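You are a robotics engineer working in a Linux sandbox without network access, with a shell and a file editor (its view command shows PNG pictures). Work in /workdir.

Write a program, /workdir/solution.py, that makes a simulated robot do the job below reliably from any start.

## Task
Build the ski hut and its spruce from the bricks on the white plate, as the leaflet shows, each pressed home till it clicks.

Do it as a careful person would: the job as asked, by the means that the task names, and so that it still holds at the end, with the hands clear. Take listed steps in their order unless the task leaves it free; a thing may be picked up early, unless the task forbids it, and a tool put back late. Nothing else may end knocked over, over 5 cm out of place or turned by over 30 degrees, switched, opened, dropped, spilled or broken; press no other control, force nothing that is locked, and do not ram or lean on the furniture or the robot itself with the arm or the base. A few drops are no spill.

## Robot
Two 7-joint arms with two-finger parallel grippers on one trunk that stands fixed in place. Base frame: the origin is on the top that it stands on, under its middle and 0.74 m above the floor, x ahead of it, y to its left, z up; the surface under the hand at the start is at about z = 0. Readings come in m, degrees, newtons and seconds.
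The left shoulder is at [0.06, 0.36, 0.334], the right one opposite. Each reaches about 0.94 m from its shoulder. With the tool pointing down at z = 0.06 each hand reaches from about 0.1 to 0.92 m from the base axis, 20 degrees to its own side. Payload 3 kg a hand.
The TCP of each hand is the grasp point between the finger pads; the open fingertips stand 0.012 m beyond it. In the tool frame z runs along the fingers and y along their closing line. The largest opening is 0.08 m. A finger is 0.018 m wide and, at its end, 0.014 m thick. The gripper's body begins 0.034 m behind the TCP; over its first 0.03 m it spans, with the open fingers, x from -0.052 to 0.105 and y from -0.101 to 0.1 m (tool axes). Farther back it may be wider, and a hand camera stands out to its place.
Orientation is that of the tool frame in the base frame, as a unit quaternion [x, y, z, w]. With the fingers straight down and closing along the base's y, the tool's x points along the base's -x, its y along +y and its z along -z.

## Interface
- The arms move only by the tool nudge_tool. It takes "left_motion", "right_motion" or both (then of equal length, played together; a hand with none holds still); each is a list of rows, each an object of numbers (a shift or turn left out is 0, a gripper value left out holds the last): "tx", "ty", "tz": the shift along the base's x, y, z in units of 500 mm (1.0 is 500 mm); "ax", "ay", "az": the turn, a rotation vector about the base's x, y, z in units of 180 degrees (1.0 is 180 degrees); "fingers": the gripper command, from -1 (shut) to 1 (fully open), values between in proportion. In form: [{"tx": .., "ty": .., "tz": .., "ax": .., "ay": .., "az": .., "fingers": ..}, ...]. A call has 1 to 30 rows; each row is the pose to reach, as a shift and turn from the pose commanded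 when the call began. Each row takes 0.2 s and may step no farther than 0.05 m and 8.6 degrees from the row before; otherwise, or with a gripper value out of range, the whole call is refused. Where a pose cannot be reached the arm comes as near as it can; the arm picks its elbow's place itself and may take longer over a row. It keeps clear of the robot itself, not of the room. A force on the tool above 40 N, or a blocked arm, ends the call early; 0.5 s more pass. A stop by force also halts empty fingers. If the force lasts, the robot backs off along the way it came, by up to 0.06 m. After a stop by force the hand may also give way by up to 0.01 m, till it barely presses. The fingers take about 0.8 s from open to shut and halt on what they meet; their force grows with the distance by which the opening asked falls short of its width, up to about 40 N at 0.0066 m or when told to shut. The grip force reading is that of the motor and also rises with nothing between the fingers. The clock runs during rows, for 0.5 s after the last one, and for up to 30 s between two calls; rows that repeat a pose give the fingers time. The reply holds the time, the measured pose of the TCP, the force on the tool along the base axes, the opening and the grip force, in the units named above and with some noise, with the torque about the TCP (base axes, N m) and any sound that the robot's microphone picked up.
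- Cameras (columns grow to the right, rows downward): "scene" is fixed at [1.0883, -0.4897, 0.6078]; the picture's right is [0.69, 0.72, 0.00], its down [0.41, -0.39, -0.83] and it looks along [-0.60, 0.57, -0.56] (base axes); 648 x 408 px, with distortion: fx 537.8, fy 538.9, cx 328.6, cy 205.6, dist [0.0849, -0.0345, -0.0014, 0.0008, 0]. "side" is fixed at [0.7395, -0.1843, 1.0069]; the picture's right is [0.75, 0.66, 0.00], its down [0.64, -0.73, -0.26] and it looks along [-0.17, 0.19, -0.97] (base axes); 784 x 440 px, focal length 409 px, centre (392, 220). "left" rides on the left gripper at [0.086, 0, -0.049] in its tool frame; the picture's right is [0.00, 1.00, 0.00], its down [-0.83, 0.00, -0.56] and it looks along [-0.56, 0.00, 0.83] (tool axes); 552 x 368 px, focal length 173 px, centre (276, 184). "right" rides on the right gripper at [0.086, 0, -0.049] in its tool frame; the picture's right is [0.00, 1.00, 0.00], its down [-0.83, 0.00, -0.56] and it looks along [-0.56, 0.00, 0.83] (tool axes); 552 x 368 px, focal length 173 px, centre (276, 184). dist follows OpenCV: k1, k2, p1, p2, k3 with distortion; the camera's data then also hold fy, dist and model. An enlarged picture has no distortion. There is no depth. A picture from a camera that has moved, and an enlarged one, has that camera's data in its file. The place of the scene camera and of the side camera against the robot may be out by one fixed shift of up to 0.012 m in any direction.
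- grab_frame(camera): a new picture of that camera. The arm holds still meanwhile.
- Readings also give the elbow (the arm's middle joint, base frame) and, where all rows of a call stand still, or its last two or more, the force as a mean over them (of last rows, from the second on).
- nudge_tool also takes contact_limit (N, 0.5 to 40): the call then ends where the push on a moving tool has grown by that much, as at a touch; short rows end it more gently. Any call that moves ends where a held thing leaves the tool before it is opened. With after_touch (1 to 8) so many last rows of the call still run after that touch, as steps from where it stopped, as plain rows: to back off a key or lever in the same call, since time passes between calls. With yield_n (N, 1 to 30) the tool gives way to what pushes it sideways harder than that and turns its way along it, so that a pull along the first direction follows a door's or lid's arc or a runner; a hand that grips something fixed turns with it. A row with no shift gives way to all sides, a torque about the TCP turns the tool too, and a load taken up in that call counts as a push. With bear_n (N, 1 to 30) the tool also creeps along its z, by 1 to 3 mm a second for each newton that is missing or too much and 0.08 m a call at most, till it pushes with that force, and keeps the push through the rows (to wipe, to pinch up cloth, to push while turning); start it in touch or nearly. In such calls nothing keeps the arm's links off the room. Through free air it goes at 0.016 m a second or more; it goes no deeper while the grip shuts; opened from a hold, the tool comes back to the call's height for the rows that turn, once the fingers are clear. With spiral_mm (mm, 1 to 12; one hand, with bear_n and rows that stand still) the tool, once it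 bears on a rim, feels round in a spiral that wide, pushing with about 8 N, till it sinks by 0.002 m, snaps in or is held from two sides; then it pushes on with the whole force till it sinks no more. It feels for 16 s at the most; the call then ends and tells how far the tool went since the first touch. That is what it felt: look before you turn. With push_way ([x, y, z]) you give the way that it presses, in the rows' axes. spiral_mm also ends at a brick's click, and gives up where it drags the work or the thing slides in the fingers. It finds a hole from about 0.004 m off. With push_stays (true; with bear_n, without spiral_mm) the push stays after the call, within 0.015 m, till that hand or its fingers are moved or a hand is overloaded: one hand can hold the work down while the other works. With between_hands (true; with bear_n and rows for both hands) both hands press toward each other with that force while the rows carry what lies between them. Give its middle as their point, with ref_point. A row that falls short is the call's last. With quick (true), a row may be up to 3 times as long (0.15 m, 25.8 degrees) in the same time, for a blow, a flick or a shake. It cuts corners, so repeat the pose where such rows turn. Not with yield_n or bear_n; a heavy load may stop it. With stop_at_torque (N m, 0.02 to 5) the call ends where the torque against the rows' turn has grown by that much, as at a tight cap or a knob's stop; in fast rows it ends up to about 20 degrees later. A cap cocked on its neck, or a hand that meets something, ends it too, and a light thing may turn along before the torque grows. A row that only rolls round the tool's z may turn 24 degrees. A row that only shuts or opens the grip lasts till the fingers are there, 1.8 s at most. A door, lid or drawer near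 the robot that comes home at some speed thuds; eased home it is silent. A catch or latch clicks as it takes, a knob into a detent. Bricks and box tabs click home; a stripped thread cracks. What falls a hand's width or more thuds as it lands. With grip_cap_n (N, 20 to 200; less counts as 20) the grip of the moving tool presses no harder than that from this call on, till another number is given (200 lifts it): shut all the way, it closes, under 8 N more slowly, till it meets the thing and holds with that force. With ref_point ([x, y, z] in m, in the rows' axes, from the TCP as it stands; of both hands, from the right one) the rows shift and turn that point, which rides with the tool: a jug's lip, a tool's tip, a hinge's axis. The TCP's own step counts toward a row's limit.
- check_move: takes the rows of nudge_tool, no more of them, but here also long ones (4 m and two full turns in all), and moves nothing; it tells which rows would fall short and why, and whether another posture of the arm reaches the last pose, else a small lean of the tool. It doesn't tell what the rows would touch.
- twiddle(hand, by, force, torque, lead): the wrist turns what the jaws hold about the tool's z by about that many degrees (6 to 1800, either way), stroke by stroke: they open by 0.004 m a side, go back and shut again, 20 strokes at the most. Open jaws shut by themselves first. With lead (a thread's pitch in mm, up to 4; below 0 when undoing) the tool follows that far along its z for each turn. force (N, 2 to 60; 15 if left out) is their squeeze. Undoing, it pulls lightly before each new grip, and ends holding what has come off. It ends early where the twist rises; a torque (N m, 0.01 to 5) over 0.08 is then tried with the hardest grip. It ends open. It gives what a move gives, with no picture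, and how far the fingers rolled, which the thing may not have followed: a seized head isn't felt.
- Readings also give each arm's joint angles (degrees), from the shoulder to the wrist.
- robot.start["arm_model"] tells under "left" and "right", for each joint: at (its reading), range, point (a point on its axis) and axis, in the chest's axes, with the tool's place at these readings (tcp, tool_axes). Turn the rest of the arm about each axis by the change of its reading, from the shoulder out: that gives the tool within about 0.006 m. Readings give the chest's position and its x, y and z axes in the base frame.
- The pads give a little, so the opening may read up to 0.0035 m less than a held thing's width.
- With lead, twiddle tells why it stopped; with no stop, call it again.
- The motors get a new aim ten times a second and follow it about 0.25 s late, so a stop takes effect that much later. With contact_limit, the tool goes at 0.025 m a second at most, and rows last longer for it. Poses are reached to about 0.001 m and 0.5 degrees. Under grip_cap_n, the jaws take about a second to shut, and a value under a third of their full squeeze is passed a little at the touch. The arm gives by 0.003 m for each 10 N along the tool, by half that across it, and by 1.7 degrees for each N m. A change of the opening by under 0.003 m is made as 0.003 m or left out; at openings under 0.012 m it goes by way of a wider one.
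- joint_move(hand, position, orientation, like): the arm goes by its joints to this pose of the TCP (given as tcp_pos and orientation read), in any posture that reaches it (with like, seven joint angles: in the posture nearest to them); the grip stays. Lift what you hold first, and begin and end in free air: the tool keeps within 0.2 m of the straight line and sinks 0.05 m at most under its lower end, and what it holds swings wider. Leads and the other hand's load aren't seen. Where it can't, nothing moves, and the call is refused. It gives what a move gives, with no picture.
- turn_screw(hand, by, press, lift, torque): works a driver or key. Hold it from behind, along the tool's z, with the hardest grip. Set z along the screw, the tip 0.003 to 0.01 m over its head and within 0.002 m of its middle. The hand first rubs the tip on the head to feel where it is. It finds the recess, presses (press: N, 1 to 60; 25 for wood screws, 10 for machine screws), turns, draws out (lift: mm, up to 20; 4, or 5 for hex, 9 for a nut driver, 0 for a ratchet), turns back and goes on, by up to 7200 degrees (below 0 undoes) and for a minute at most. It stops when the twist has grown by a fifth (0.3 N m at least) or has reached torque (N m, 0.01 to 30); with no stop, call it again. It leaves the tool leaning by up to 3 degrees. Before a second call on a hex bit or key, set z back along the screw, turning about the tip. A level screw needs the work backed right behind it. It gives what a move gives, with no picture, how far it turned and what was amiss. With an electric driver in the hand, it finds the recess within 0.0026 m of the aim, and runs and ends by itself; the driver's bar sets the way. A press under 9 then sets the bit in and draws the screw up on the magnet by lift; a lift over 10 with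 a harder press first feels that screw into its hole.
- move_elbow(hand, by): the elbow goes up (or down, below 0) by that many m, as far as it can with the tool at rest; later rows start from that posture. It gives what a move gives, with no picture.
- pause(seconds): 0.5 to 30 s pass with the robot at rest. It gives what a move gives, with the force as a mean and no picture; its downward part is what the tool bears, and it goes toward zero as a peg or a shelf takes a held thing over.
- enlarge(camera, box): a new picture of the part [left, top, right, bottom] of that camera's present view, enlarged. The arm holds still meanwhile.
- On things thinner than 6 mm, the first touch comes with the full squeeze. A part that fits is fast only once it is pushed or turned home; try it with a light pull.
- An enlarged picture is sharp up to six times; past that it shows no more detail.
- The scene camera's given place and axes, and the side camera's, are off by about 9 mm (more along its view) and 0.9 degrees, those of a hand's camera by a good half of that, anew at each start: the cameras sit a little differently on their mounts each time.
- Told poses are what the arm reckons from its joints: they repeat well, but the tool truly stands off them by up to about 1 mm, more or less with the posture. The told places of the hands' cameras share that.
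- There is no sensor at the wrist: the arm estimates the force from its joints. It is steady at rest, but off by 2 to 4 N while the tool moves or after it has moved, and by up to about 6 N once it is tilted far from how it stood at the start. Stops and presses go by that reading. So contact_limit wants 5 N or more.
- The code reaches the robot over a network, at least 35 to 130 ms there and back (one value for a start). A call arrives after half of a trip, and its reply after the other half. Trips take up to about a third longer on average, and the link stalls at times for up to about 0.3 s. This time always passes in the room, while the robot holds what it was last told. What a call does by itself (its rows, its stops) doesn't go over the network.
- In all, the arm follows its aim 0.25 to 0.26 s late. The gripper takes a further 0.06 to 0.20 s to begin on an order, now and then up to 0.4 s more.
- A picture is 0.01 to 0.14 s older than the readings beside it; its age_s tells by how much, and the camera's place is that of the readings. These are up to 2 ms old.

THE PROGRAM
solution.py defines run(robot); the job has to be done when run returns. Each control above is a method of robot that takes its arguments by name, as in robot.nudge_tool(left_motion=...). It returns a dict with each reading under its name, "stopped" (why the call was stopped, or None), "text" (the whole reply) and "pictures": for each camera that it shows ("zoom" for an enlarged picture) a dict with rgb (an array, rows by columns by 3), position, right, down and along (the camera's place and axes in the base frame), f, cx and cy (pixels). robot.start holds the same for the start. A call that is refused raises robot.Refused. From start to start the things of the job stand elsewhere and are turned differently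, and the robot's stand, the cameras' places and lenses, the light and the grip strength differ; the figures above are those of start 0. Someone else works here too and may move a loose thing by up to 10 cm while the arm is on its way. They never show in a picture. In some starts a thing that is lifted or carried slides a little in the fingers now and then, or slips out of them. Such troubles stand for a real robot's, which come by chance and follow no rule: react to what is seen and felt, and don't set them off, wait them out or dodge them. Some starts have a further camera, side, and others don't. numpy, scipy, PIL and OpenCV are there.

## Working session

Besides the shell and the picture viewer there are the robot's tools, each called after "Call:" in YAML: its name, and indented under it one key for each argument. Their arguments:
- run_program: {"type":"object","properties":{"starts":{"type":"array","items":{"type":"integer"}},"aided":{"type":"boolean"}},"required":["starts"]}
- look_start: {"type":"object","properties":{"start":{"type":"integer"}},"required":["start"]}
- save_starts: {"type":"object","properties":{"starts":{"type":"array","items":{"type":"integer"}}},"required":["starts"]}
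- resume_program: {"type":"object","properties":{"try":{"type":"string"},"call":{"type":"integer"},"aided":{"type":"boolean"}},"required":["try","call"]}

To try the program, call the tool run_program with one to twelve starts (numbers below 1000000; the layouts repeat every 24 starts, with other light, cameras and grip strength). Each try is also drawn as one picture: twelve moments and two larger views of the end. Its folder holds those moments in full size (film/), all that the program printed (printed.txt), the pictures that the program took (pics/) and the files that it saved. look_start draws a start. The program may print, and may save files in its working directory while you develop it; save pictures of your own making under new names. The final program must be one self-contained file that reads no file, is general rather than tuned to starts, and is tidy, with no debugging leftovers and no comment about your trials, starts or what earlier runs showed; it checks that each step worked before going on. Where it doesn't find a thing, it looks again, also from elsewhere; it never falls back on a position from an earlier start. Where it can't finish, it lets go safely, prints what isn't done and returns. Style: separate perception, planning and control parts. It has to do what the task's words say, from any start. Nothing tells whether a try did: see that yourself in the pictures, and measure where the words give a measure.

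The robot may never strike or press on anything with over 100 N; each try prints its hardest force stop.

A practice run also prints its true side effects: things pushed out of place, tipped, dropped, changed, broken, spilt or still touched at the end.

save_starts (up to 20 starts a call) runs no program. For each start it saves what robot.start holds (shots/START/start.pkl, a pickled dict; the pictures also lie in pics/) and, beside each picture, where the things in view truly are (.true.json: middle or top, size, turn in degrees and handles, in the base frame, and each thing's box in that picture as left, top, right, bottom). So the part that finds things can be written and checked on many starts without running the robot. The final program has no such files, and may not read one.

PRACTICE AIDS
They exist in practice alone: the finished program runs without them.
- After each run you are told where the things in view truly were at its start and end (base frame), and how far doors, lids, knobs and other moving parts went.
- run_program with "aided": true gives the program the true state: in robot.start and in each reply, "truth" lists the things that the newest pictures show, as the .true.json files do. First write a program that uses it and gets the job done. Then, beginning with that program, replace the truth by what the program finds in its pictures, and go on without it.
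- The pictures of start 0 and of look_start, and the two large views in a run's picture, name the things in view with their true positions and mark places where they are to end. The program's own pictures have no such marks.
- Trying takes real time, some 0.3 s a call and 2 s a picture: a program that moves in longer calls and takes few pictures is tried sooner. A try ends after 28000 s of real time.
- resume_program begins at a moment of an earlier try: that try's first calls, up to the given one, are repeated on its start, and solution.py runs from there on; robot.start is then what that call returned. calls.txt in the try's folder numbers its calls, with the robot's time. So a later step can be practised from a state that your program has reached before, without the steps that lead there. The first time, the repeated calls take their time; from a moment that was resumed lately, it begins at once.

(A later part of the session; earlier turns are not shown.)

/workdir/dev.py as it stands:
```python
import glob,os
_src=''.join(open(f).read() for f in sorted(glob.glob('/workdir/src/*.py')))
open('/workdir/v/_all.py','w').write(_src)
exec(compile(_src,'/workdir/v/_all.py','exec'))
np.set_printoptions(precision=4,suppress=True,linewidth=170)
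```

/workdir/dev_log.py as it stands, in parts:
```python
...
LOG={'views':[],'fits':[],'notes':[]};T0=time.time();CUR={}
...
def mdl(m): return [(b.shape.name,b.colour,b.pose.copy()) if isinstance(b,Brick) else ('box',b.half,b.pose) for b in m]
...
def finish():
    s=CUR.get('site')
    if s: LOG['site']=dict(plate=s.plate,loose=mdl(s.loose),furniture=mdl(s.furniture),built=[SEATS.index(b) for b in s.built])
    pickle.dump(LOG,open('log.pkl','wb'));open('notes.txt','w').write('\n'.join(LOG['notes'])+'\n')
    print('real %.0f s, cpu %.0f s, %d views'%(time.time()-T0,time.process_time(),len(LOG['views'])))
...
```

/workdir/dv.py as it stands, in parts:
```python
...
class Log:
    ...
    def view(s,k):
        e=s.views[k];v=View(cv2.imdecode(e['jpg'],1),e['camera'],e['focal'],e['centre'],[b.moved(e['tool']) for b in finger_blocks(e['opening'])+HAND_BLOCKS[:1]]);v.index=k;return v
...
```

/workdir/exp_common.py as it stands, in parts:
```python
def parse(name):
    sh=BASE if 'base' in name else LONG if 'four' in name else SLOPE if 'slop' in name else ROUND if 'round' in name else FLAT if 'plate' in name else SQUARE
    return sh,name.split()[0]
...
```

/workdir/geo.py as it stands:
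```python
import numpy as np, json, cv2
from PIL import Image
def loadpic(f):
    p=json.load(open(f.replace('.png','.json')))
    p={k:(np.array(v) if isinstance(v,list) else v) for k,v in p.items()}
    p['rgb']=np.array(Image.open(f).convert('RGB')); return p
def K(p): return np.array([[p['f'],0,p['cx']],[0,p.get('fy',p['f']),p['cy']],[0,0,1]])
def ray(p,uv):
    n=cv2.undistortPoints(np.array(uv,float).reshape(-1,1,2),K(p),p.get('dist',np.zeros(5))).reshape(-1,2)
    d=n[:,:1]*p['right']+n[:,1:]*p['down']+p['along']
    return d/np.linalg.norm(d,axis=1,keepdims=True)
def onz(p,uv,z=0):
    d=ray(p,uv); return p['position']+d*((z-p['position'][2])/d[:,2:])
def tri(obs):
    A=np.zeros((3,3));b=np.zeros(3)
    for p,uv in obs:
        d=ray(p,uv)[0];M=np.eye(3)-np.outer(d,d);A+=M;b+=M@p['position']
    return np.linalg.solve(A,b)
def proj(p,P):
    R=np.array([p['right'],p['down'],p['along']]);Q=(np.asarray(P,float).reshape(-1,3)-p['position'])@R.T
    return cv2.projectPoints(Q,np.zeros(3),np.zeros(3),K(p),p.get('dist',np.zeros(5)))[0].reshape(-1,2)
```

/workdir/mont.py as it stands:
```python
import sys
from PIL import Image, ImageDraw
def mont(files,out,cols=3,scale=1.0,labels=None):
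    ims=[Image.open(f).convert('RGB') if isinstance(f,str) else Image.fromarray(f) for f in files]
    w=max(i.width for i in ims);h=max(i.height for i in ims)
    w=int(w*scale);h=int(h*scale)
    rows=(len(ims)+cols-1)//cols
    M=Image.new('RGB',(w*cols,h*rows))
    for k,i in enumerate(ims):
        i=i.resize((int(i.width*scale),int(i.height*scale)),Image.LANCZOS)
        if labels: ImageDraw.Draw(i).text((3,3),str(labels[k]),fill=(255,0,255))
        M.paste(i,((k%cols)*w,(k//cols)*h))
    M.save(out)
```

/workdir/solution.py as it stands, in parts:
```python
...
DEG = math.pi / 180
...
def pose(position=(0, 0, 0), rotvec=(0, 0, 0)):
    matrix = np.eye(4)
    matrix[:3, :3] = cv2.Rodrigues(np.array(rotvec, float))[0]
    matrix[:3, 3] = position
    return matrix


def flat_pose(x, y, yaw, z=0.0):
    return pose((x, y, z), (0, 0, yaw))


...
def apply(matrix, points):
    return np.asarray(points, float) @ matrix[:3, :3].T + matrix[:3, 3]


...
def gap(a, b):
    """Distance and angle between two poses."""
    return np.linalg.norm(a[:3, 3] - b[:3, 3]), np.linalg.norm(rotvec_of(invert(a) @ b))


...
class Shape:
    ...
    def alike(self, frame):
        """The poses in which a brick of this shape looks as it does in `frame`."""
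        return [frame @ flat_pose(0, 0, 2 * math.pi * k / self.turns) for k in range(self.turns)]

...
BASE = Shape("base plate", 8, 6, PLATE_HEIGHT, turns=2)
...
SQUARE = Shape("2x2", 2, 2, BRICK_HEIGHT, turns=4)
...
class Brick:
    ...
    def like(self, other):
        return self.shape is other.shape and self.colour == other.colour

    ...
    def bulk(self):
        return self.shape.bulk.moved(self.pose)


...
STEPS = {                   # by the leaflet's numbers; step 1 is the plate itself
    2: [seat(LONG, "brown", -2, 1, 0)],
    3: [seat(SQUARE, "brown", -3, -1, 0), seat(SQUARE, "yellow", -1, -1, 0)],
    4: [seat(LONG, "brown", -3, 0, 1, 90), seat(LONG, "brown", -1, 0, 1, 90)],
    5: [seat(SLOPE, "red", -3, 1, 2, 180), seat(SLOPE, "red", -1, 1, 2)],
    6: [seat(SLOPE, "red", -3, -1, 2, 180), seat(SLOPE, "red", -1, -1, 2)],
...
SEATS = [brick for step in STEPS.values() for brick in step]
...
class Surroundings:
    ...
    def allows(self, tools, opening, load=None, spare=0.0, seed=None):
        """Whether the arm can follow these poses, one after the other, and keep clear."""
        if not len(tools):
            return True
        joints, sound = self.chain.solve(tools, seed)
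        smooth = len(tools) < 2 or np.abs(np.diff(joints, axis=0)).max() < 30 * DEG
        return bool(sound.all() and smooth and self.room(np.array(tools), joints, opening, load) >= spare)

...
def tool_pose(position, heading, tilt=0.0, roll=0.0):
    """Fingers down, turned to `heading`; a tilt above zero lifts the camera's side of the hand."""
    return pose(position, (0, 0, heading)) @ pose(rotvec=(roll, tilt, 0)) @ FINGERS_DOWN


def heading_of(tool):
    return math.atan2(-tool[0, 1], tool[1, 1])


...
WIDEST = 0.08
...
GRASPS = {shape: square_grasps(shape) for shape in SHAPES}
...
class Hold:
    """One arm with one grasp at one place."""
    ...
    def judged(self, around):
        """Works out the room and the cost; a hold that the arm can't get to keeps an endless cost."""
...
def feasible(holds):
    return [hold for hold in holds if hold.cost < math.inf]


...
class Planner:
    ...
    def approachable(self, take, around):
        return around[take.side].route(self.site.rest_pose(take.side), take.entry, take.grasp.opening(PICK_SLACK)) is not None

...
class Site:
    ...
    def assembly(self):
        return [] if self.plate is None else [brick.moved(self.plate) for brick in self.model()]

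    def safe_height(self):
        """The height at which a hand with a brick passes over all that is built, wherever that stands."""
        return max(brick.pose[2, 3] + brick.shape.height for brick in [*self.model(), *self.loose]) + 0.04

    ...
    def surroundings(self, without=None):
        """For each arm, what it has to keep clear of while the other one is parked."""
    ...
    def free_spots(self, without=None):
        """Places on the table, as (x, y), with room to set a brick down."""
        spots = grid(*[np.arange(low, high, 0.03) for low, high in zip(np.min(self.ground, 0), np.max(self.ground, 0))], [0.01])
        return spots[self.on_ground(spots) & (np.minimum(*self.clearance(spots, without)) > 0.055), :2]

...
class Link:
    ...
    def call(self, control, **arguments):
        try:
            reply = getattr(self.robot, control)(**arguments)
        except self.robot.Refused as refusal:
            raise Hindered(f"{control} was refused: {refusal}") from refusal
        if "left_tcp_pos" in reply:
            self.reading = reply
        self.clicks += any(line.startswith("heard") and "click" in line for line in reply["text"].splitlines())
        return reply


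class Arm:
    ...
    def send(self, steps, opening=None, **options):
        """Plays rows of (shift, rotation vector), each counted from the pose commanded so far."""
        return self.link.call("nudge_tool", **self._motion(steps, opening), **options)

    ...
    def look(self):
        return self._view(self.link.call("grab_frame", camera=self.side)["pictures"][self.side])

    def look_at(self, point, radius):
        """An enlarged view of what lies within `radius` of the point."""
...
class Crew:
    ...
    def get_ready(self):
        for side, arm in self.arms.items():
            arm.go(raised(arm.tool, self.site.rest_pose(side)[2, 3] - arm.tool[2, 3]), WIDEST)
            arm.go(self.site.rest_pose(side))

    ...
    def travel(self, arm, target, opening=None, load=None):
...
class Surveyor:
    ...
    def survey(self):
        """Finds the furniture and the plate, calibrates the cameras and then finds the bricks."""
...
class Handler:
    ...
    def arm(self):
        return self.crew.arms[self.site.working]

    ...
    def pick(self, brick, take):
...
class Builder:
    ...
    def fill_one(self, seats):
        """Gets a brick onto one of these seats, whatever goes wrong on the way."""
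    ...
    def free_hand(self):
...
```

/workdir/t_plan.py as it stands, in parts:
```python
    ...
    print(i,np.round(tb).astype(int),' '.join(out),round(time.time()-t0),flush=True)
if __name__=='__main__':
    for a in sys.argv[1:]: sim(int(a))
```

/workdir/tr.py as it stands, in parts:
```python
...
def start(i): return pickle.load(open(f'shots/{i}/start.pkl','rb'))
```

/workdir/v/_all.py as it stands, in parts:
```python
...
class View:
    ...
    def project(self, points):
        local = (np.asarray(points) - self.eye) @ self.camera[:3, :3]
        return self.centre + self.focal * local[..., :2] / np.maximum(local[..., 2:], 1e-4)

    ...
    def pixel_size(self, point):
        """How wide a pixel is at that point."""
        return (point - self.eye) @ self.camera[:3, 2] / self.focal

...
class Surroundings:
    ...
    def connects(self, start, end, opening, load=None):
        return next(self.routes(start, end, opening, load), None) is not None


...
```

```bash
cd /workdir && sed -n 1,60p src/d_kin.py && cat dev_log.py dv.py exp_common.py ed.py
```

```text
# ======================================================================================
# Planning: the arms' kinematics and their shape
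# ======================================================================================

TIP = 12 * MM               # how far the fingertips stand beyond the TCP
CAMERA_PLACE = (0.086, 0.0, -0.049)
HAND_BLOCKS = [             # the gripper's body, its front block and the camera, in the tool frame
    Box.between((-0.024, -0.102, -0.060), (0.024, 0.102, -0.035)),
    Box.between((-0.033, -0.104, -0.105), (0.033, 0.104, -0.060)),
    Box.between((-0.053, -0.018, -0.080), (-0.020, 0.018, -0.034)),
    Box.between((0.065, -0.024, -0.085), (0.106, 0.024, -0.034)),
    Box.between((0.020, -0.012, -0.105), (0.085, 0.012, -0.055)),
]


def finger_blocks(opening):
    """The two fingers' tips and shanks, in the tool frame."""
    blocks = []
    for mirror in (np.eye(4), pose(rotvec=(0, 0, math.pi))):
        inner = opening / 2
        blocks.append(Box.between((-0.009, inner, -0.010), (0.009, inner + 0.014, TIP), mirror))
        blocks.append(Box.between((-0.0105, inner + 0.006, -0.036), (0.0105, inner + 0.027, -0.008), mirror))
    return blocks


def surface_points(blocks, spacing):
    """Points on the faces of the blocks."""
    points = []
    for block in blocks:
        lattice = grid(*[np.linspace(-h, h, math.ceil(2 * h / spacing) + 1) for h in block.half])
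        points.append(apply(block.pose, lattice[np.isclose(np.abs(lattice), block.half).any(1)]))
    return np.concatenate(points)


HAND_POINTS = surface_points(HAND_BLOCKS, 0.018)


class Chain:
    """One arm's joints, from the model that the robot gives. All methods work on batches."""

    def __init__(self, model, chest):
        self.rest = np.radians(model["at"])
        self.low, self.high = np.radians(model["range"]).T
        self.points = apply(chest, model["point"])
        self.axes = unit(np.array(model["axis"]) @ chest[:3, :3].T)
        self.tool = np.eye(4)
        self.tool[:3, :3] = Rotation.from_matrix(np.array(model["tool_axes"]).T).as_matrix()
        self.tool[:3, 3] = model["tcp"]
        self.tool = chest @ self.tool
        self.shoulder = self.points[1]
        self.sense = np.sign(self.axes[0, 2])
        self.ball_link, self.ball_centre, self.ball_radius = self._balls()

    def _balls(self):
        """Balls that cover the links at the model's rest posture."""
        shoulder, upper, elbow, wrist, flange = self.points[[1, 2, 3, 4, 6]]
        fore = self.axes[4] * np.sign(self.axes[4] @ (wrist - elbow))
        root = wrist - fore * (fore @ (wrist - elbow))
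        side = self.sense * self.axes[5]
        pod = self.tool[:3, :3] @ np.array([-1.0, -self.sense, 0.0]) / math.sqrt(2)
# ---- development logging (not part of the final program)
import pickle,time,traceback
LOG={'views':[],'fits':[],'notes':[]};T0=time.time();CUR={}
def ps(T):
    r=Rotation.from_matrix(T[:3,:3]).as_euler('xyz',degrees=True)
    return '(%.2f %.2f %.2f | %.2f %.2f %.2f)'%(*(T[:3,3]*1000),*r)
def say(*a):
    LOG['notes'].append('%6.1f v%d '%(CUR['link'].reading['time_s'] if 'link' in CUR else 0,len(LOG['views'])-1)+' '.join(str(x) for x in a))
_view0=Arm._view
def _view1(self,picture):
    v=_view0(self,picture);v.index=len(LOG['views']);CUR['link']=self.link
    LOG['views'].append(dict(side=self.side,jpg=cv2.imencode('.jpg',v.rgb,[1,97,cv2.IMWRITE_JPEG_SAMPLING_FACTOR,cv2.IMWRITE_JPEG_SAMPLING_FACTOR_444])[1],camera=v.camera.copy(),told=camera_pose(picture),focal=v.focal,centre=v.centre,tool=self.tool,opening=self.opening,t=self.link.reading['time_s'],truth=self.link.reading.get('truth')))
    return v
Arm._view=_view1
def mdl(m): return [(b.shape.name,b.colour,b.pose.copy()) if isinstance(b,Brick) else ('box',b.half,b.pose) for b in m]
_locate0=locate
def locate(view,model,guess,*a,**k):
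    f=_locate0(view,model,guess,*a,**k)
    LOG['fits'].append(dict(view=view.index,model=mdl(model),guess=guess.copy(),pose=f.pose.copy(),q=f.quality,screens=mdl(a[2]) if len(a)>2 else []))
    say('locate',model[0],len(model),ps(f.pose),'q %.2f (%.2f %.2f)'%(f.quality,f.share(f.wire.on_stud),f.share(~f.wire.on_stud)));return f
_identify0=identify
def identify(view,spot,*a,**k):
    t=time.process_time();b=_identify0(view,spot,*a,**k);q=0
    LOG['fits'].append(dict(view=view.index,spot=spot.copy(),model=mdl([Brick(b.shape,b.colour,np.eye(4))]) if b else None,pose=b.pose.copy() if b else None,q=q))
    say('identify',np.round(spot[:2],3),b,ps(b.pose) if b else '','cpu %.1f'%(time.process_time()-t));return b
_cal0=calibrate
def calibrate(s,p):
    r=_cal0(s,p);say('calibrate',len(s),ps(r[0]),ps(r[1]),'misfit %.2f'%(r[2]*1000));return r
_fl0=find_leaflet
def find_leaflet(v):
    r=_fl0(v);say('leaflet',ps(r));return r
_fb0=find_bins
def find_bins(*a):
    r=_fb0(*a);say('bins',[(ps(b.pose),np.round(b.half,3).tolist()) for b in r]);return r
_tr0=Crew.travel
def _tr1(self,arm,target,*a,**k):
    CUR['link']=self.link;CUR['site']=self.site
    try: return _tr0(self,arm,target,*a,**k)
    finally: say('travel',arm.side,np.round(target[:3,3],3),round(heading_of(target)/DEG),'q',np.round(arm.read('joint angles')).astype(int).tolist(),'want',np.round(arm.chain.solve(target)[0][0]/DEG).astype(int).tolist())
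Crew.travel=_tr1
def finish():
    s=CUR.get('site')
    if s: LOG['site']=dict(plate=s.plate,loose=mdl(s.loose),furniture=mdl(s.furniture),built=[SEATS.index(b) for b in s.built])
    pickle.dump(LOG,open('log.pkl','wb'));open('notes.txt','w').write('\n'.join(LOG['notes'])+'\n')
    print('real %.0f s, cpu %.0f s, %d views'%(time.time()-T0,time.process_time(),len(LOG['views'])))
_lh0=locate_held
def locate_held(view,tool,load,screens):
    t=time.process_time();f=_lh0(view,tool,load,screens)
    LOG['fits'].append(dict(view=view.index,model=mdl(alone(load)),pose=f.pose.copy(),q=f.quality,screens=mdl(screens)))
    say('  held',load,ps(invert(tool)@f.pose),'q %.2f'%f.quality);return f
_sl0=Handler.sight
def _sl1(self,*a):
    o=_sl0(self,*a);say('    off seat',ps(o));return o
Handler.sight=_sl1
_call0=Link.call
def _call1(self,control,**a):
    CUR['link']=self
    try: r=_call0(self,control,**a)
    finally: CUR['calls']=CUR.get('calls',0)+1
    CUR['text']=r['text']
    heard=[l for l in r['text'].split('\n') if 'heard' in l]
    if r.get('stopped') or heard: say('!!',control,r.get('stopped'),heard)
    if r.get('truth'):
        LOG.setdefault('truth',[]).append((r.get('time_s') or self.reading['time_s'],CUR['calls'],[(t['name'],t.get('centre'),t.get('yaw'),t.get('tilt')) for t in r['truth']]))
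    return r
Link.call=_call1
_adv0=Builder.advance
def _adv1(self,seats):
    s=self.site;CUR['site']=s
    LOG.setdefault('states',[]).append(dict(call=CUR.get('calls',0),plate=s.plate.copy(),loose=mdl(s.loose),furniture=mdl(s.furniture),built=[SEATS.index(b) for b in s.built],ground=[np.array(g) for g in s.ground],working=s.working,arms={k:(a.correction.copy(),a.mount.copy()) for k,a in self.crew.arms.items()}))
    say('STATE',len(LOG['states'])-1,'call',CUR.get('calls',0))
    return _adv0(self,seats)
Builder.advance=_adv1
_hi0=Hindered.__init__
def _hi1(self,*a):
    _hi0(self,*a);say('HINDERED',*a)
Hindered.__init__=_hi1
_nt0=Planner.next_transfer
def _nt1(self,seats):
    t=time.process_time();T=_nt0(self,seats)
    if T:
        g=T.take.grasp
        say('PLAN',T.brick,np.round(T.brick.pose[:2,3],3),T.take.side,'seat %s'%SEATS.index(T.seat) if T.seat else 'relay to %s'%np.round(T.put.frame[:2,3],2),'grasp',ps(g.tool),'hover' if g.hover else '','' if g.grips else 'SLIDE','room %.0f %.0f'%(T.take.room*1e3,T.put.room*1e3),'cpu %.1f'%(time.process_time()-t))
    return T
Planner.next_transfer=_nt1
_sf0=Arm.set_fingers
def _sf1(self,o):
    _sf0(self,o);say('fingers',round(o,4),self.opening,self.read('grasp_force'),ps(self.tool))
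Arm.set_fingers=_sf1
_pr0=Arm.press
def _pr1(self,free,limit,drag=None,**k):
    s=self.tool;F=[];send=self.send
    def spy(*a,**k):
        r=send(*a,**k);F.append('%.1f/%.0f'%((self.tool[2,3]-s[2,3])*1e3,self.read('wrist_force')[2]));return r
    self.send=spy
    try: _pr0(self,free,limit,drag,**k)
    finally: del self.send;say('press',None if drag is None else np.round(drag*(1e3,1e3,1/DEG),1),' '.join(F))
Arm.press=_pr1
_lhv0=Handler.least_hover
def _lhv1(self,*a):
    h=_lhv0(self,*a)
    if h: say('hover %.1f'%(h*1e3))
    return h
Handler.least_hover=_lhv1
_sr0=Handler.sight_resting
def _sr1(self,seat):
    o=_sr0(self,seat);say('rests',seat,ps(o));return o
Handler.sight_resting=_sr1
_wr0=Arm.within_reach
def _wr1(self,poses,opening):
    r=_wr0(self,poses,opening)
    if len(r)<len(poses): say('SHORT',len(r),len(poses),np.round(self.read('joint angles')).astype(int).tolist(),CUR['text'][:200])
    return r
Arm.within_reach=_wr1
from dev import *
import geo,tr,glob,time,pickle,json
from mont import mont
from PIL import Image
def over(view,fits,scale=2):
    im=cv2.resize(view.rgb,None,fx=scale,fy=scale,interpolation=cv2.INTER_CUBIC)
    for f in fits:
        px,_=f.wire.draw(f.pose,view)
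        for (u,v),s in zip(px,f.support):
            cv2.circle(im,(int(((u+.5)*scale-.5)*8),int(((v+.5)*scale-.5)*8)),8,(0,255,255) if s>0.5 else (255,0,255),-1,cv2.LINE_AA,3)
    return im
def ps(T): 
    r=Rotation.from_matrix(T[:3,:3]).as_euler('xyz',degrees=True)
    return '(%.2f %.2f %.2f | %.2f %.2f %.2f)'%(*(T[:3,3]*1000),*r)
def lastrun(): return sorted(glob.glob('/workdir/runs/*'))[-1]
SH={s.name:s for s in (BASE,)+SHAPES}
def unm(m): return [Box(p,c) if n=='box' else Brick(SH[n],c,p) for n,c,p in m]
class Log:
    def __init__(s,run):
        if not run.startswith(('runs','/')): run=sorted(glob.glob(f'/workdir/runs/{run}*'))[0]
        s.d=pickle.load(open(run+'/log.pkl','rb'));s.views=s.d['views'];s.fits=s.d['fits'];s.site=s.d.get('site')
    def view(s,k):
        e=s.views[k];v=View(cv2.imdecode(e['jpg'],1),e['camera'],e['focal'],e['centre'],[b.moved(e['tool']) for b in finger_blocks(e['opening'])+HAND_BLOCKS[:1]]);v.index=k;return v
    def overlay(s,k,scale=1.5):
        v=s.view(k);fs=[]
        for f in s.fits:
            if f['view']==k and f['pose'] is not None:
                w=Wire.of(unm(f['model']),f['pose'],v,unm(f.get('screens',[])));fs.append(Fit(f['pose'],w,support_of(v,w,f['pose'])))
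        return over(v,fs,scale)
def drawbox(im,v,b,c=(255,0,255),s=1,o=(0,0)):
    P=b.corners()
    for a in range(8):
        for k in (1,2,4):
            if not a&k:
                L=np.linspace(P[a],P[a|k],20);L=L[(L-v.eye)@v.camera[:3,2]>0.02]
                if len(L)>1: cv2.polylines(im,[np.rint((v.project(L)+.5-o)*s-.5).clip(-5000,5000).astype(np.int32)],False,c,1,cv2.LINE_AA)
def parse(name):
    sh=BASE if 'base' in name else LONG if 'four' in name else SLOPE if 'slop' in name else ROUND if 'round' in name else FLAT if 'plate' in name else SQUARE
    return sh,name.split()[0]
def true_site(robot):
    crew=Crew(robot);CUR['link']=crew.link;site=crew.site
    for t in robot.start['truth']:
        sh,col=parse(t['name']);P=flat_pose(*t['centre'][:2],t['yaw']*DEG)
        if sh is BASE: site.plate=P
        else: site.note(Brick(sh,col,P))
    site.furniture=leaflet_blocks(flat_pose(0.523,0.236,0))
    crew.get_ready();return crew
def truth_near(crew,arm,p):
    arm.look();T=crew.link.reading['truth'];t=min(T,key=lambda t:math.dist(t['centre'][:2],p[:2]));return t
import re
def sub(f,a,b,n=1):
    f=f if '.' in f else next(g for g in __import__('glob').glob('/workdir/src/'+f+'*'))
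    s=open(f).read();assert a in s,(f,a);open(f,'w').write(s.replace(a,b,n))
def between(f,a,b,new):
    f=f if '.' in f else next(g for g in __import__('glob').glob('/workdir/src/'+f+'*'))
    s=open(f).read();i=s.index(a);j=s.index(b,i) if b else len(s);open(f,'w').write(s[:i]+new+s[j:])
```

```bash
cd /workdir && cat exp_a.py | head -60 && ls runs | tail -20 && du -sh runs
```

```text
def run(robot):
    crew=true_site(robot);site=crew.site
    slopes=[b for b in site.loose if b.shape is SLOPE];sq=[b for b in site.loose if b.shape in (SQUARE,ROUND,LONG)]
    cases=[(0,180,(-8,0)),(0,90,(-8,0)),(45,180,(-8,0)),(-25,90,(-8,0)),(45,90,(-8,-4)),(45,0,(-8,0)),(45,135,(-8,0)),(-25,180,(-8,0)),(45,45,(0,0)),(-25,0,(0,0))]
    for k,(tilt,way,pt) in enumerate(cases):
        for b in (slopes if pt[0] else sq):
            if b not in site.loose: continue
            d=b.pose[:3,:3]@(math.cos(way*DEG),math.sin(way*DEG),0)
            heading=math.atan2(d[1],d[0])+(0 if tilt>0 else math.pi)
            tool=tool_pose(apply(b.pose,(pt[0]*MM,pt[1]*MM,23.3*MM)),heading,tilt*DEG)@pose((0.009*np.sign(tilt),0,-TIP))
            end=shifted(tool,0.04*d);ar=site.surroundings(without=b)
            others=[o for o in site.loose+site.assembly() if o is not b]
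            if min(o.bulk.distance(b.bulk.pose[:3,3]+0.04*d) for o in others)<0.03: continue
            side=next((s for s in ar if ar[s].allows([raised(tool,0.05),tool,end,raised(end,0.05)],0,spare=0.004)),None)
            if not side: continue
            try:
                arm=crew.use(side);crew.travel(arm,raised(tool,0.05),0.0);arm.go(raised(tool,0.003));f0=arm.read('wrist_force')
                arm.send([((0,0,-0.005),(0,0,0))]*2);f1=arm.read('wrist_force');z=arm.tool[2,3]-tool[2,3]
                F=[]
                for n in range(2):
                    arm.send([(0.005*j*d,(0,0,0)) for j in (1,2,3,4)]);f=arm.read('wrist_force')-f0;F.append('%.1f/%.1f'%(f@d,f[2]))
                arm.go(raised(arm.tool,0.05))
                t=truth_near(crew,arm,b.pose[:3,3]+0.04*d);m=np.array(t['centre'])-b.pose[:3,3]
                print(k,b,'tilt',tilt,'way',way,'lean',round(float(-tool[:3,2]@d),2),'z %.1f'%(z*1e3),'N %.1f'%(f1-f0)[2],F,'moved %.0f side %.0f'%(m@d*1e3,np.cross(d,m)[2]*1e3),'turn',round(wrapped(t['yaw']*DEG-yaw_of(b.pose))/DEG),'tilt',t['tilt'])
                site.loose.remove(b)
                if t['tilt']<5: nb=Brick(b.shape,b.colour,flat_pose(*t['centre'][:2],t['yaw']*DEG));site.note(nb);(slopes if pt[0] else sq).append(nb)
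            except Hindered as e: print(k,e)
            break
        else: print(k,'none')
020_start3
020_start4
020_start5
020_start6
020_start7
020_start8
020_start9
021_start0
022_start10
022_start12
022_start13
022_start15
022_start16
022_start17
022_start19
022_start2
022_start20
022_start21
022_start22
022_start4
3.8G	runs
```

```bash
cd /workdir && cat > exp_a.py <<'EOF'
def run(robot):
    b=Builder(robot);site=b.site;crew=b.crew;H=b.handler;P=b.planner
    rng=np.random.default_rng(int(abs(robot.start['left_tcp_pos'][0])*1e4))
    LOG['cases']=[]
    def truth():
        return [(t['name'],t.get('centre'),t.get('yaw'),t.get('tilt')) for t in crew.link.reading['truth']]
    try:
        crew.get_ready();b.surveyor.survey();site.plate=min(BASE.alike(site.plate),key=P.trouble_with)
        n=int(rng.choice([0,1,3,5,7,9]))
        for seats in STEPS.values():
            while len(site.built)<n and any(s not in site.built for s in seats): b.fill_one([s for s in seats if s not in site.built])
        todo=[x for x in site.loose if not (x.shape is SQUARE and x.colour=='green')];rng.shuffle(todo);k=0;strays=[]
        for brick in todo:
            try:
                brick=min(site.loose,key=lambda o:gap(o.pose,brick.pose)[0])
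                around=site.surroundings(without=brick)
                takes=sorted(feasible(Hold(s,g,brick.pose).judged(around) for s in around for g in GRASPS[brick.shape] if not g.hover),key=lambda t:t.cost+t.grasp.cost)
                takes=[t for t in takes[:5] if P.approachable(t,around)]
                if not takes: continue
                take=takes[0];H.pick(brick,take);arm=H.arm;around=site.surroundings()[arm.side]
                spots=site.free_spots();target=None
                for _ in range(60):
                    onplate=k<3 and _<30
                    xy=apply(site.plate,(rng.uniform(-.06,.06),rng.uniform(-.04,.04),0))[:2] if onplate else spots[rng.integers(len(spots))]
                    if any(math.dist(xy,s.pose[:2,3])<0.045 for s in strays): continue
                    z=site.safe_height()+0.02 if onplate else rng.uniform(0.09,0.14)
                    t=tool_pose((*xy,z),rng.uniform(-math.pi,math.pi),rng.uniform(0,30 if onplate else 75)*DEG,rng.uniform(-20,20)*DEG)
                    if around.allows([t],WIDEST,H.load,spare=0.01) and around.connects(arm.tool,t,0.04,H.load): target=t;break
                if target is None: b.free_hand();continue
                crew.travel(arm,target,load=H.load);before=truth()
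                d=np.append(rng.normal(0,0.004,2),0)
                arm.send([(d*j,(0,0,0)) for j in (1,2,3)],WIDEST);H.load=None;k+=1
                views=[];c=None
                for h,tl in ((0.14,0),(0.3,10)):
                    t=tool_pose((*target[:2,3],max(h,target[2,3])),heading_of(target),tl*DEG)
                    try: crew.travel(arm,t,WIDEST)
                    except Hindered: pass
                    w=arm.look();T=[x for x in truth() if parse(x[0])==(brick.shape,brick.colour) and not any(o.like(brick) and gap(o.bulk.pose,pose(x[1]))[0]<0.012 for o in site.loose+site.assembly())]
                    if not T: continue
                    c=min(T,key=lambda x:math.dist(x[1][:2],xy))
                    views.append((w.index,arm.look_at(np.array(c[1])+np.append(rng.normal(0,0.004,2),0),0.065).index,arm.look_at(site.plate[:3,3],0.1).index if onplate else None))
                if c:
                    LOG['cases'].append(dict(kind=(brick.shape.name,brick.colour),truth=c,views=views,plate=site.plate.copy(),built=[SEATS.index(s) for s in site.built],loose=mdl(site.loose),furniture=mdl(site.furniture),ground=list(site.ground),onplate=onplate))
                    s=Brick(brick.shape,brick.colour,flat_pose(*c[1][:2],c[2]*DEG,c[1][2]-0.01));strays.append(s);site.loose.append(s)
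                    print(brick,'P' if onplate else '',round(c[1][2]*1e3),round(c[3]),end='; ')
            except Hindered as e:
                print('!',e)
                try: b.free_hand()
                except Hindered: break
    except Exception: print(traceback.format_exc()[-400:])
    finish()
EOF
cat src/*.py dev_log.py exp_common.py exp_a.py > solution.py && python -c "import solution" && echo ok
```

```text
ok
```

Call:
run_program:
  starts: [0,1,3,11,18,23,7,9]
  aided: true

```text
start 0: the program ran to its end; ended at 486 s after 553 calls; force stops 0; side effects: none; picture: runs/023_start0/film.png
truly, at the start (base frame, m): white base plate middle [0.539, 0.055, 0.005], turned -178.0 degrees; brown two-by-four brick middle [0.79, 0.116, 0.012], turned -4.0 degrees; brown two-by-two brick middle [0.662, 0.057, 0.012], turned -3.0 degrees; yellow two-by-two brick middle [0.391, 0.074, 0.012], turned 158.0 degrees; brown two-by-four brick middle [0.159, 0.202, 0.012], turned -146.0 degrees; brown two-by-four brick middle [0.676, 0.114, 0.012], turned -164.0 degrees; red two-by-two sloped brick middle [0.533, -0.11, 0.012], turned 96.0 degrees; red two-by-two sloped brick middle [0.238, 0.07, 0.012], turned -172.0 degrees; red two-by-two sloped brick middle [0.545, 0.149, 0.012], turned -83.0 degrees; red two-by-two sloped brick middle [0.658, 0.184, 0.012], turned 139.0 degrees; grey two-by-two brick middle [0.711, -0.135, 0.012], turned 147.0 degrees; white two-by-two building plate middle [0.634, -0.051, 0.005], turned -12.0 degrees; brown round brick middle [0.789, -0.054, 0.012], turned 108.0 degrees; green two-by-four brick middle [0.352, -0.034, 0.012], turned 174.0 degrees; green two-by-two sloped brick middle [0.182,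 -0.053, 0.012], turned -77.0 degrees; green two-by-two sloped brick middle [0.531, -0.043, 0.012], turned 50.0 degrees
truly, at the end (base frame, m): 
green slope P 41 0; grey 2x2 P 22 0; green 2x4 P 17 22; real 475 s, cpu 41 s, 129 views

start 1: the program ran to its end; ended at 478 s after 538 calls; force stops 0; side effects: none; picture: runs/023_start1/film.png
truly, at the start (base frame, m): white base plate middle [0.554, 0.019, 0.005], turned -61.0 degrees; brown two-by-four brick middle [0.888, 0.101, 0.012], turned 55.0 degrees; brown two-by-two brick middle [0.509, 0.146, 0.012], turned 27.0 degrees; yellow two-by-two brick middle [0.211, -0.187, 0.012], turned 142.0 degrees; brown two-by-four brick middle [0.176, 0.05, 0.012], turned 95.0 degrees; brown two-by-four brick middle [0.795, -0.008, 0.012], turned -175.0 degrees; red two-by-two sloped brick middle [0.411, 0.15, 0.012], turned -99.0 degrees; red two-by-two sloped brick middle [0.361, 0.123, 0.012], turned -177.0 degrees; red two-by-two sloped brick middle [0.372, -0.179, 0.012], turned 146.0 degrees; red two-by-two sloped brick middle [0.476, -0.112, 0.012], turned 37.0 degrees; grey two-by-two brick middle [0.633, -0.152, 0.012], turned -72.0 degrees; white two-by-two building plate middle [0.605, 0.137, 0.005], turned 83.0 degrees; brown round brick middle [0.705, 0.055, 0.012], turned -103.0 degrees; green two-by-four brick middle [0.121, 0.213, 0.012], turned 57.0 degrees; green two-by-two sloped brick middle [0.285, 0.107, 0.012], turned -178.0 degrees; green two-by-two sloped brick middle [0.137, -0.04, 0.012], turned -146.0 degrees
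truly, at the end (base frame, m): white base plate middle [0.554, 0.019, 0.005], turned -61.0 degrees; brown two-by-four brick middle [0.888, 0.101, 0.012], turned 55.0 degrees; brown two-by-two brick middle [0.505, 0.042, 0.022], turned 6.0 degrees; yellow two-by-two brick middle [0.613, 0.033, 0.017], turned -151.0 degrees; brown two-by-four brick middle [0.555, -0.016, 0.018], turned 119.0 degrees; brown two-by-four brick middle [0.178, 0.197, 0.016], turned 22.0 degrees; red two-by-two sloped brick middle [0.506, -0.132, 0.006], turned -72.0 degrees; red two-by-two sloped brick middle [0.66, 0.125, 0.006], turned -59.0 degrees; red two-by-two sloped brick middle [0.354, -0.14, 0.016], turned 161.0 degrees; red two-by-two sloped brick middle [0.28, 0.023, 0.006], turned 173.0 degrees; grey two-by-two brick middle [0.564, 0.186, 0.016], turned 50.0 degrees; white two-by-two building plate middle [0.605, 0.137, 0.005], turned 83.0 degrees; brown round brick middle [0.723, -0.02, 0.016], turned 3.0 degrees; green two-by-four brick middle [0.343, 0.004, 0.012], turned 96.0 degrees; green two-by-two sloped brick middle [0.437, -0.056, 0.006], turned 133.0 degrees; green two-by-two sloped brick middle [0.763, 0.148, 0.006], turned -145.0 degrees
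yellow 2x2 P 17 22; grey 2x2 P 16 90; brown 2x2 P 22 0; brown round  16 90; red slope  6 140; red slope  16 90; red slope  6 140; green slope  6 140; brown 2x4  16 90; green slope  6 140; red slope  6 140; green 2x4  12 0; real 445 s, cpu 33 s, 136 views

start 3: the program ran to its end; ended at 554 s after 638 calls; force stops 0; side effects: none; picture: runs/023_start3/film.png
truly, at the start (base frame, m): white base plate middle [0.604, 0.043, 0.005], turned 96.0 degrees; brown two-by-four brick middle [0.497, 0.058, 0.012], turned -124.0 degrees; brown two-by-two brick middle [0.83, 0.044, 0.012], turned -40.0 degrees; yellow two-by-two brick middle [0.254, 0.068, 0.012], turned 58.0 degrees; brown two-by-four brick middle [0.257, -0.185, 0.012], turned -78.0 degrees; brown two-by-four brick middle [0.833, 0.179, 0.012], turned -82.0 degrees; red two-by-two sloped brick middle [0.155, -0.021, 0.012], turned -180.0 degrees; red two-by-two sloped brick middle [0.409, 0.14, 0.012], turned 81.0 degrees; red two-by-two sloped brick middle [0.515, -0.121, 0.012], turned -11.0 degrees; red two-by-two sloped brick middle [0.428, -0.095, 0.012], turned 27.0 degrees; grey two-by-two brick middle [0.57, -0.149, 0.012], turned 11.0 degrees; white two-by-two building plate middle [0.854, -0.02, 0.005], turned -98.0 degrees; brown round brick middle [0.777, -0.113, 0.012], turned 180.0 degrees; green two-by-four brick middle [0.225, 0.274, 0.012], turned 62.0 degrees; green two-by-two sloped brick middle [0.231, -0.075, 0.012], turned -52.0 degrees; green two-by-two sloped brick middle [0.158, 0.131, 0.012], turned -148.0 degrees
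truly, at the end (base frame, m): white base plate middle [0.608, 0.041, 0.005], turned 95.0 degrees; brown two-by-four brick middle [0.621, 0.074, 0.018], turned -85.0 degrees; brown two-by-two brick middle [0.588, 0.087, 0.018], turned -85.0 degrees; yellow two-by-two brick middle [0.591, 0.055, 0.018], turned 95.0 degrees; brown two-by-four brick middle [0.607, 0.057, 0.037], turned 5.0 degrees; brown two-by-four brick middle [0.604, 0.089, 0.037], turned -175.0 degrees; red two-by-two sloped brick middle [0.155, -0.021, 0.012], turned -180.0 degrees; red two-by-two sloped brick middle [0.547, -0.055, 0.006], turned -55.0 degrees; red two-by-two sloped brick middle [0.623, 0.058, 0.057], turned -85.0 degrees; red two-by-two sloped brick middle [0.62, 0.09, 0.057], turned 95.0 degrees; grey two-by-two brick middle [0.587, -0.005, 0.022], turned 123.0 degrees; white two-by-two building plate middle [0.676, 0.0, 0.006], turned 144.0 degrees; brown round brick middle [0.72, -0.325, 0.016], turned 63.0 degrees; green two-by-four brick middle [0.225, 0.274, 0.012], turned 62.0 degrees; green two-by-two sloped brick middle [0.171, -0.073, 0.012], turned -50.0 degrees; green two-by-two sloped brick middle [0.126, 0.171, 0.006], turned 40.0 degrees
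! the green slope isn't where it was
brown round P 16 90; grey 2x2 P 22 0; white flat 2x2 P 6 176; red slope  6 140; green slope  7 138; real 576 s, cpu 49 s, 144 views

start 11: the program ran to its end; ended at 545 s after 569 calls; force stops 0; side effects: none; picture: runs/023_start11/film.png
truly, at the start (base frame, m): white base plate middle [0.49, 0.141, 0.005], turned 94.0 degrees; brown two-by-four brick middle [0.536, 0.021, 0.012], turned 157.0 degrees; brown two-by-two brick middle [0.595, 0.098, 0.012], turned 174.0 degrees; yellow two-by-two brick middle [0.28, 0.078, 0.012], turned 106.0 degrees; brown two-by-four brick middle [0.115, -0.081, 0.012], turned 18.0 degrees; brown two-by-four brick middle [0.697, -0.051, 0.012], turned -121.0 degrees; red two-by-two sloped brick middle [0.185, 0.166, 0.012], turned 141.0 degrees; red two-by-two sloped brick middle [0.247, 0.135, 0.012], turned -170.0 degrees; red two-by-two sloped brick middle [0.628, -0.136, 0.012], turned -102.0 degrees; red two-by-two sloped brick middle [0.407, -0.095, 0.012], turned -131.0 degrees; grey two-by-two brick middle [0.774, 0.057, 0.012], turned -89.0 degrees; white two-by-two building plate middle [0.633, -0.012, 0.005], turned 90.0 degrees; brown round brick middle [0.798, -0.216, 0.012], turned 176.0 degrees; green two-by-four brick middle [0.111, 0.166, 0.012], turned 1.0 degrees; green two-by-two sloped brick middle [0.374, 0.057, 0.012], turned -49.0 degrees; green two-by-two sloped brick middle [0.329, -0.002, 0.012], turned 40.0 degrees
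truly, at the end (base frame, m): 
green 2x4 P 22 0; grey 2x2 P 22 0; brown 2x2 P 22 0; brown 2x4  12 0; yellow 2x2  12 180; white flat 2x2  12 140; green slope  12 0; red slope  16 90; ! the left arm was stopped: stopped in row 10 (left hand): the held thing left the tool; the commanded pose is now the measured one
real 494 s, cpu 34 s, 144 views

start 18: the program ran to its end; ended at 430 s after 459 calls; force stops 0; side effects: none; picture: runs/023_start18/film.png
truly, at the start (base frame, m): white base plate middle [0.516, 0.004, 0.005], turned 2.0 degrees; brown two-by-four brick middle [0.664, -0.138, 0.012], turned 13.0 degrees; brown two-by-two brick middle [0.502, 0.124, 0.012], turned -94.0 degrees; yellow two-by-two brick middle [0.353, -0.033, 0.012], turned 176.0 degrees; brown two-by-four brick middle [0.242, 0.211, 0.012], turned 28.0 degrees; brown two-by-four brick middle [0.641, 0.028, 0.012], turned 12.0 degrees; red two-by-two sloped brick middle [0.192, -0.078, 0.012], turned 10.0 degrees; red two-by-two sloped brick middle [0.198, -0.22, 0.012], turned -6.0 degrees; red two-by-two sloped brick middle [0.324, 0.162, 0.012], turned -19.0 degrees; red two-by-two sloped brick middle [0.816, 0.128, 0.012], turned -25.0 degrees; grey two-by-two brick middle [0.483, -0.107, 0.012], turned -178.0 degrees; white two-by-two building plate middle [0.76, -0.049, 0.005], turned -110.0 degrees; brown round brick middle [0.637, -0.054, 0.012], turned 86.0 degrees; green two-by-four brick middle [0.716, 0.115, 0.012], turned -54.0 degrees; green two-by-two sloped brick middle [0.493, -0.188, 0.012], turned 115.0 degrees; green two-by-two sloped brick middle [0.386, 0.135, 0.012], turned -120.0 degrees
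truly, at the end (base frame, m): 
grey 2x2 P 22 1; brown 2x4 P 12 180; green 2x4 P 12 0; ! the brown 2x2 isn't where it was
! the brown round has been moved
! the red slope has been moved
real 427 s, cpu 35 s, 126 views

start 23: the program ran to its end; ended at 588 s after 674 calls; force stops 0; side effects: hut on the floor; picture: runs/023_start23/film.png
truly, at the start (base frame, m): white base plate middle [0.603, -0.126, 0.005], turned 86.0 degrees; brown two-by-four brick middle [0.585, 0.102, 0.012], turned -141.0 degrees; brown two-by-two brick middle [0.796, 0.233, 0.012], turned -18.0 degrees; yellow two-by-two brick middle [0.396, 0.132, 0.012], turned -18.0 degrees; brown two-by-four brick middle [0.321, 0.073, 0.012], turned -88.0 degrees; brown two-by-four brick middle [0.705, -0.016, 0.012], turned -98.0 degrees; red two-by-two sloped brick middle [0.237, 0.125, 0.012], turned -99.0 degrees; red two-by-two sloped brick middle [0.118, -0.012, 0.012], turned 63.0 degrees; red two-by-two sloped brick middle [0.486, 0.055, 0.012], turned -96.0 degrees; red two-by-two sloped brick middle [0.458, 0.119, 0.012], turned 56.0 degrees; grey two-by-two brick middle [0.787, -0.085, 0.012], turned -135.0 degrees; white two-by-two building plate middle [0.898, -0.108, 0.005], turned -116.0 degrees; brown round brick middle [0.483, -0.034, 0.012], turned 165.0 degrees; green two-by-four brick middle [0.304, -0.188, 0.012], turned 62.0 degrees; green two-by-two sloped brick middle [0.123, -0.184, 0.012], turned -72.0 degrees; green two-by-two sloped brick middle [0.604, 0.018, 0.012], turned -63.0 degrees
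truly, at the end (base frame, m): white base plate middle [0.606, -0.127, 0.005], turned 86.0 degrees; brown two-by-four brick middle [0.605, -0.142, 0.037], turned 176.0 degrees; brown two-by-two brick middle [0.619, -0.175, 0.018], turned -4.0 degrees; yellow two-by-two brick middle [0.621, -0.144, 0.018], turned -4.0 degrees; brown two-by-four brick middle [0.603, -0.174, 0.037], turned -4.0 degrees; brown two-by-four brick middle [0.588, -0.157, 0.018], turned -94.0 degrees; red two-by-two sloped brick middle [0.618, -0.175, 0.057], turned -94.0 degrees; red two-by-two sloped brick middle [0.621, -0.143, 0.057], turned 86.0 degrees; red two-by-two sloped brick middle [0.587, -0.173, 0.057], turned -94.0 degrees; red two-by-two sloped brick middle [0.589, -0.141, 0.057], turned 86.0 degrees; grey two-by-two brick middle [0.449, -0.058, 0.016], turned 65.0 degrees; white two-by-two building plate middle [0.898, -0.108, 0.005], turned -116.0 degrees; brown round brick middle [0.63, -0.081, 0.022], turned 87.0 degrees; green two-by-four brick middle [0.444, 0.148, 0.012], turned 161.0 degrees; green two-by-two sloped brick middle [0.123, -0.184, 0.012], turned -72.0 degrees; green two-by-two sloped brick middle [0.396, -1.107, -0.724], turned -52.0 degrees
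grey 2x2 P 16 90; brown round P 22 180; green slope P -724 90; green 2x4  12 0; real 619 s, cpu 58 s, 166 views

start 7: the program ran to its end; ended at 587 s after 646 calls; force stops 0; side effects: none; picture: runs/023_start7/film.png
truly, at the start (base frame, m): white base plate middle [0.523, 0.122, 0.005], turned 171.0 degrees; brown two-by-four brick middle [0.704, 0.004, 0.012], turned -94.0 degrees; brown two-by-two brick middle [0.617, 0.031, 0.012], turned -166.0 degrees; yellow two-by-two brick middle [0.427, -0.127, 0.012], turned 137.0 degrees; brown two-by-four brick middle [0.255, 0.095, 0.012], turned -54.0 degrees; brown two-by-four brick middle [0.772, 0.109, 0.012], turned -95.0 degrees; red two-by-two sloped brick middle [0.05, 0.121, 0.012], turned 3.0 degrees; red two-by-two sloped brick middle [0.219, -0.146, 0.012], turned 71.0 degrees; red two-by-two sloped brick middle [0.234, -0.012, 0.012], turned -105.0 degrees; red two-by-two sloped brick middle [0.824, 0.183, 0.012], turned 58.0 degrees; grey two-by-two brick middle [0.483, -0.003, 0.012], turned 33.0 degrees; white two-by-two building plate middle [0.819, 0.02, 0.005], turned 11.0 degrees; brown round brick middle [0.671, -0.133, 0.012], turned 82.0 degrees; green two-by-four brick middle [0.593, -0.056, 0.012], turned -7.0 degrees; green two-by-two sloped brick middle [0.397, 0.003, 0.012], turned -98.0 degrees; green two-by-two sloped brick middle [0.332, 0.134, 0.012], turned -7.0 degrees
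truly, at the end (base frame, m): white base plate middle [0.525, 0.123, 0.005], turned 171.0 degrees; brown two-by-four brick middle [0.554, 0.102, 0.018], turned -9.0 degrees; brown two-by-two brick middle [0.574, 0.131, 0.018], turned 171.0 degrees; yellow two-by-two brick middle [0.543, 0.136, 0.018], turned 171.0 degrees; brown two-by-four brick middle [0.537, 0.055, 0.016], turned -8.0 degrees; brown two-by-four brick middle [0.497, 0.151, 0.022], turned 84.0 degrees; red two-by-two sloped brick middle [0.556, 0.119, 0.042], turned 52.0 degrees; red two-by-two sloped brick middle [0.253, 0.287, 0.006], turned -123.0 degrees; red two-by-two sloped brick middle [0.295, -0.274, 0.016], turned -129.0 degrees; red two-by-two sloped brick middle [0.177, -0.041, 0.006], turned 59.0 degrees; grey two-by-two brick middle [0.591, 0.198, 0.012], turned -122.0 degrees; white two-by-two building plate middle [0.732, 0.016, 0.005], turned -97.0 degrees; brown round brick middle [0.344, 0.055, 0.016], turned -30.0 degrees; green two-by-four brick middle [0.5, -0.112, 0.016], turned -144.0 degrees; green two-by-two sloped brick middle [0.93, 0.056, 0.016], turned 176.0 degrees; green two-by-two sloped brick middle [0.41, 0.114, 0.012], turned -66.0 degrees
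brown 2x4 P 22 0; red slope P 42 0; brown 2x4 P 16 90; red slope  6 140; green slope  16 90; green slope  12 0; grey 2x2  12 0; red slope  16 90; green 2x4  16 90; brown round  16 90; red slope  6 140; white flat 2x2  5 0; real 544 s, cpu 41 s, 157 views

start 9: the program ran to its end; ended at 469 s after 501 calls; force stops 0; side effects: none; picture: runs/023_start9/film.png
truly, at the start (base frame, m): white base plate middle [0.447, 0.069, 0.005], turned -176.0 degrees; brown two-by-four brick middle [0.726, 0.055, 0.012], turned 116.0 degrees; brown two-by-two brick middle [0.59, 0.08, 0.012], turned -151.0 degrees; yellow two-by-two brick middle [0.339, 0.15, 0.012], turned 176.0 degrees; brown two-by-four brick middle [0.099, 0.19, 0.012], turned 41.0 degrees; brown two-by-four brick middle [0.827, -0.124, 0.012], turned 106.0 degrees; red two-by-two sloped brick middle [0.192, -0.194, 0.012], turned -134.0 degrees; red two-by-two sloped brick middle [0.17, 0.024, 0.012], turned 111.0 degrees; red two-by-two sloped brick middle [0.077, 0.097, 0.012], turned 120.0 degrees; red two-by-two sloped brick middle [0.779, -0.02, 0.012], turned 26.0 degrees; grey two-by-two brick middle [0.56, 0.187, 0.012], turned 3.0 degrees; white two-by-two building plate middle [0.63, -0.133, 0.005], turned -119.0 degrees; brown round brick middle [0.631, -0.035, 0.012], turned 41.0 degrees; green two-by-four brick middle [0.387, -0.049, 0.012], turned 113.0 degrees; green two-by-two sloped brick middle [0.256, 0.044, 0.012], turned -40.0 degrees; green two-by-two sloped brick middle [0.334, 0.054, 0.012], turned 4.0 degrees
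truly, at the end (base frame, m): white base plate middle [0.448, 0.069, 0.005], turned -176.0 degrees; brown two-by-four brick middle [0.415, 0.082, 0.018], turned -176.0 degrees; brown two-by-two brick middle [0.574, 0.085, 0.012], turned -147.0 degrees; yellow two-by-two brick middle [0.339, 0.15, 0.012], turned 176.0 degrees; brown two-by-four brick middle [0.632, 0.087, 0.012], turned -3.0 degrees; brown two-by-four brick middle [0.433, -0.256, 0.012], turned 67.0 degrees; red two-by-two sloped brick middle [0.407, 0.135, 0.017], turned 54.0 degrees; red two-by-two sloped brick middle [0.434, 0.037, 0.022], turned -93.0 degrees; red two-by-two sloped brick middle [0.077, 0.097, 0.012], turned 120.0 degrees; red two-by-two sloped brick middle [0.177, -0.21, 0.006], turned 164.0 degrees; grey two-by-two brick middle [0.381, 0.177, 0.012], turned -102.0 degrees; white two-by-two building plate middle [0.395, -0.105, 0.005], turned -84.0 degrees; brown round brick middle [0.252, -0.079, 0.016], turned 57.0 degrees; green two-by-four brick middle [0.54, -0.081, 0.016], turned 80.0 degrees; green two-by-two sloped brick middle [0.696, -0.167, 0.016], turned -179.0 degrees; green two-by-two sloped brick middle [0.27, -0.049, 0.012], turned 43.0 degrees
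grey 2x2 P 12 180; red slope P 22 1; red slope P 17 112; green slope  12 0; red slope  9 142; brown round  16 89; green 2x4  16 90; white flat 2x2  5 0; brown 2x4  12 0; green slope  16 90; brown 2x4  12 0; ! the brown 2x2 has been moved
real 442 s, cpu 34 s, 131 views
```

```bash
cd /workdir && cat > t_cases.py <<'EOF'
from dv import *
def cases():
    out=[]
    for r in sorted(glob.glob('/workdir/runs/023_*')):
        L=Log(r)
        for c in L.d['cases']:
            if c['truth'][1][2]>0: c['L']=L;c['run']=r[-7:];out.append(c)
    return out
def crop(v,p,r=0.04,size=200):
    px=v.project(np.array(p));h=r/v.pixel_size(np.array(p))
    M=np.array([[size/2/h,0,size/2-px[0]*size/2/h],[0,size/2/h,size/2-px[1]*size/2/h]])
    return cv2.warpAffine(v.rgb,M,(size,size),flags=cv2.INTER_CUBIC)
def sheet(ims,cols):
    ims=list(ims)+[np.zeros_like(ims[0])]*(-len(ims)%cols)
    Image.fromarray(np.vstack([np.hstack(ims[i:i+cols]) for i in range(0,len(ims),cols)])).save('/workdir/v/a.png')
if __name__=='__main__':
    C=cases();ims=[]
    for k,c in enumerate(C):
        if c['truth'][3]>5 or c['truth'][1][2]>0.014:
            im=crop(c['L'].view(c['views'][0][1]),c['truth'][1],size=180);cv2.putText(im,str(k),(2,14),0,0.5,(0,0,255),1);ims.append(im)
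    print(len(C),len(ims));sheet(ims,8)
EOF
python t_cases.py
```

```text
57 45
```

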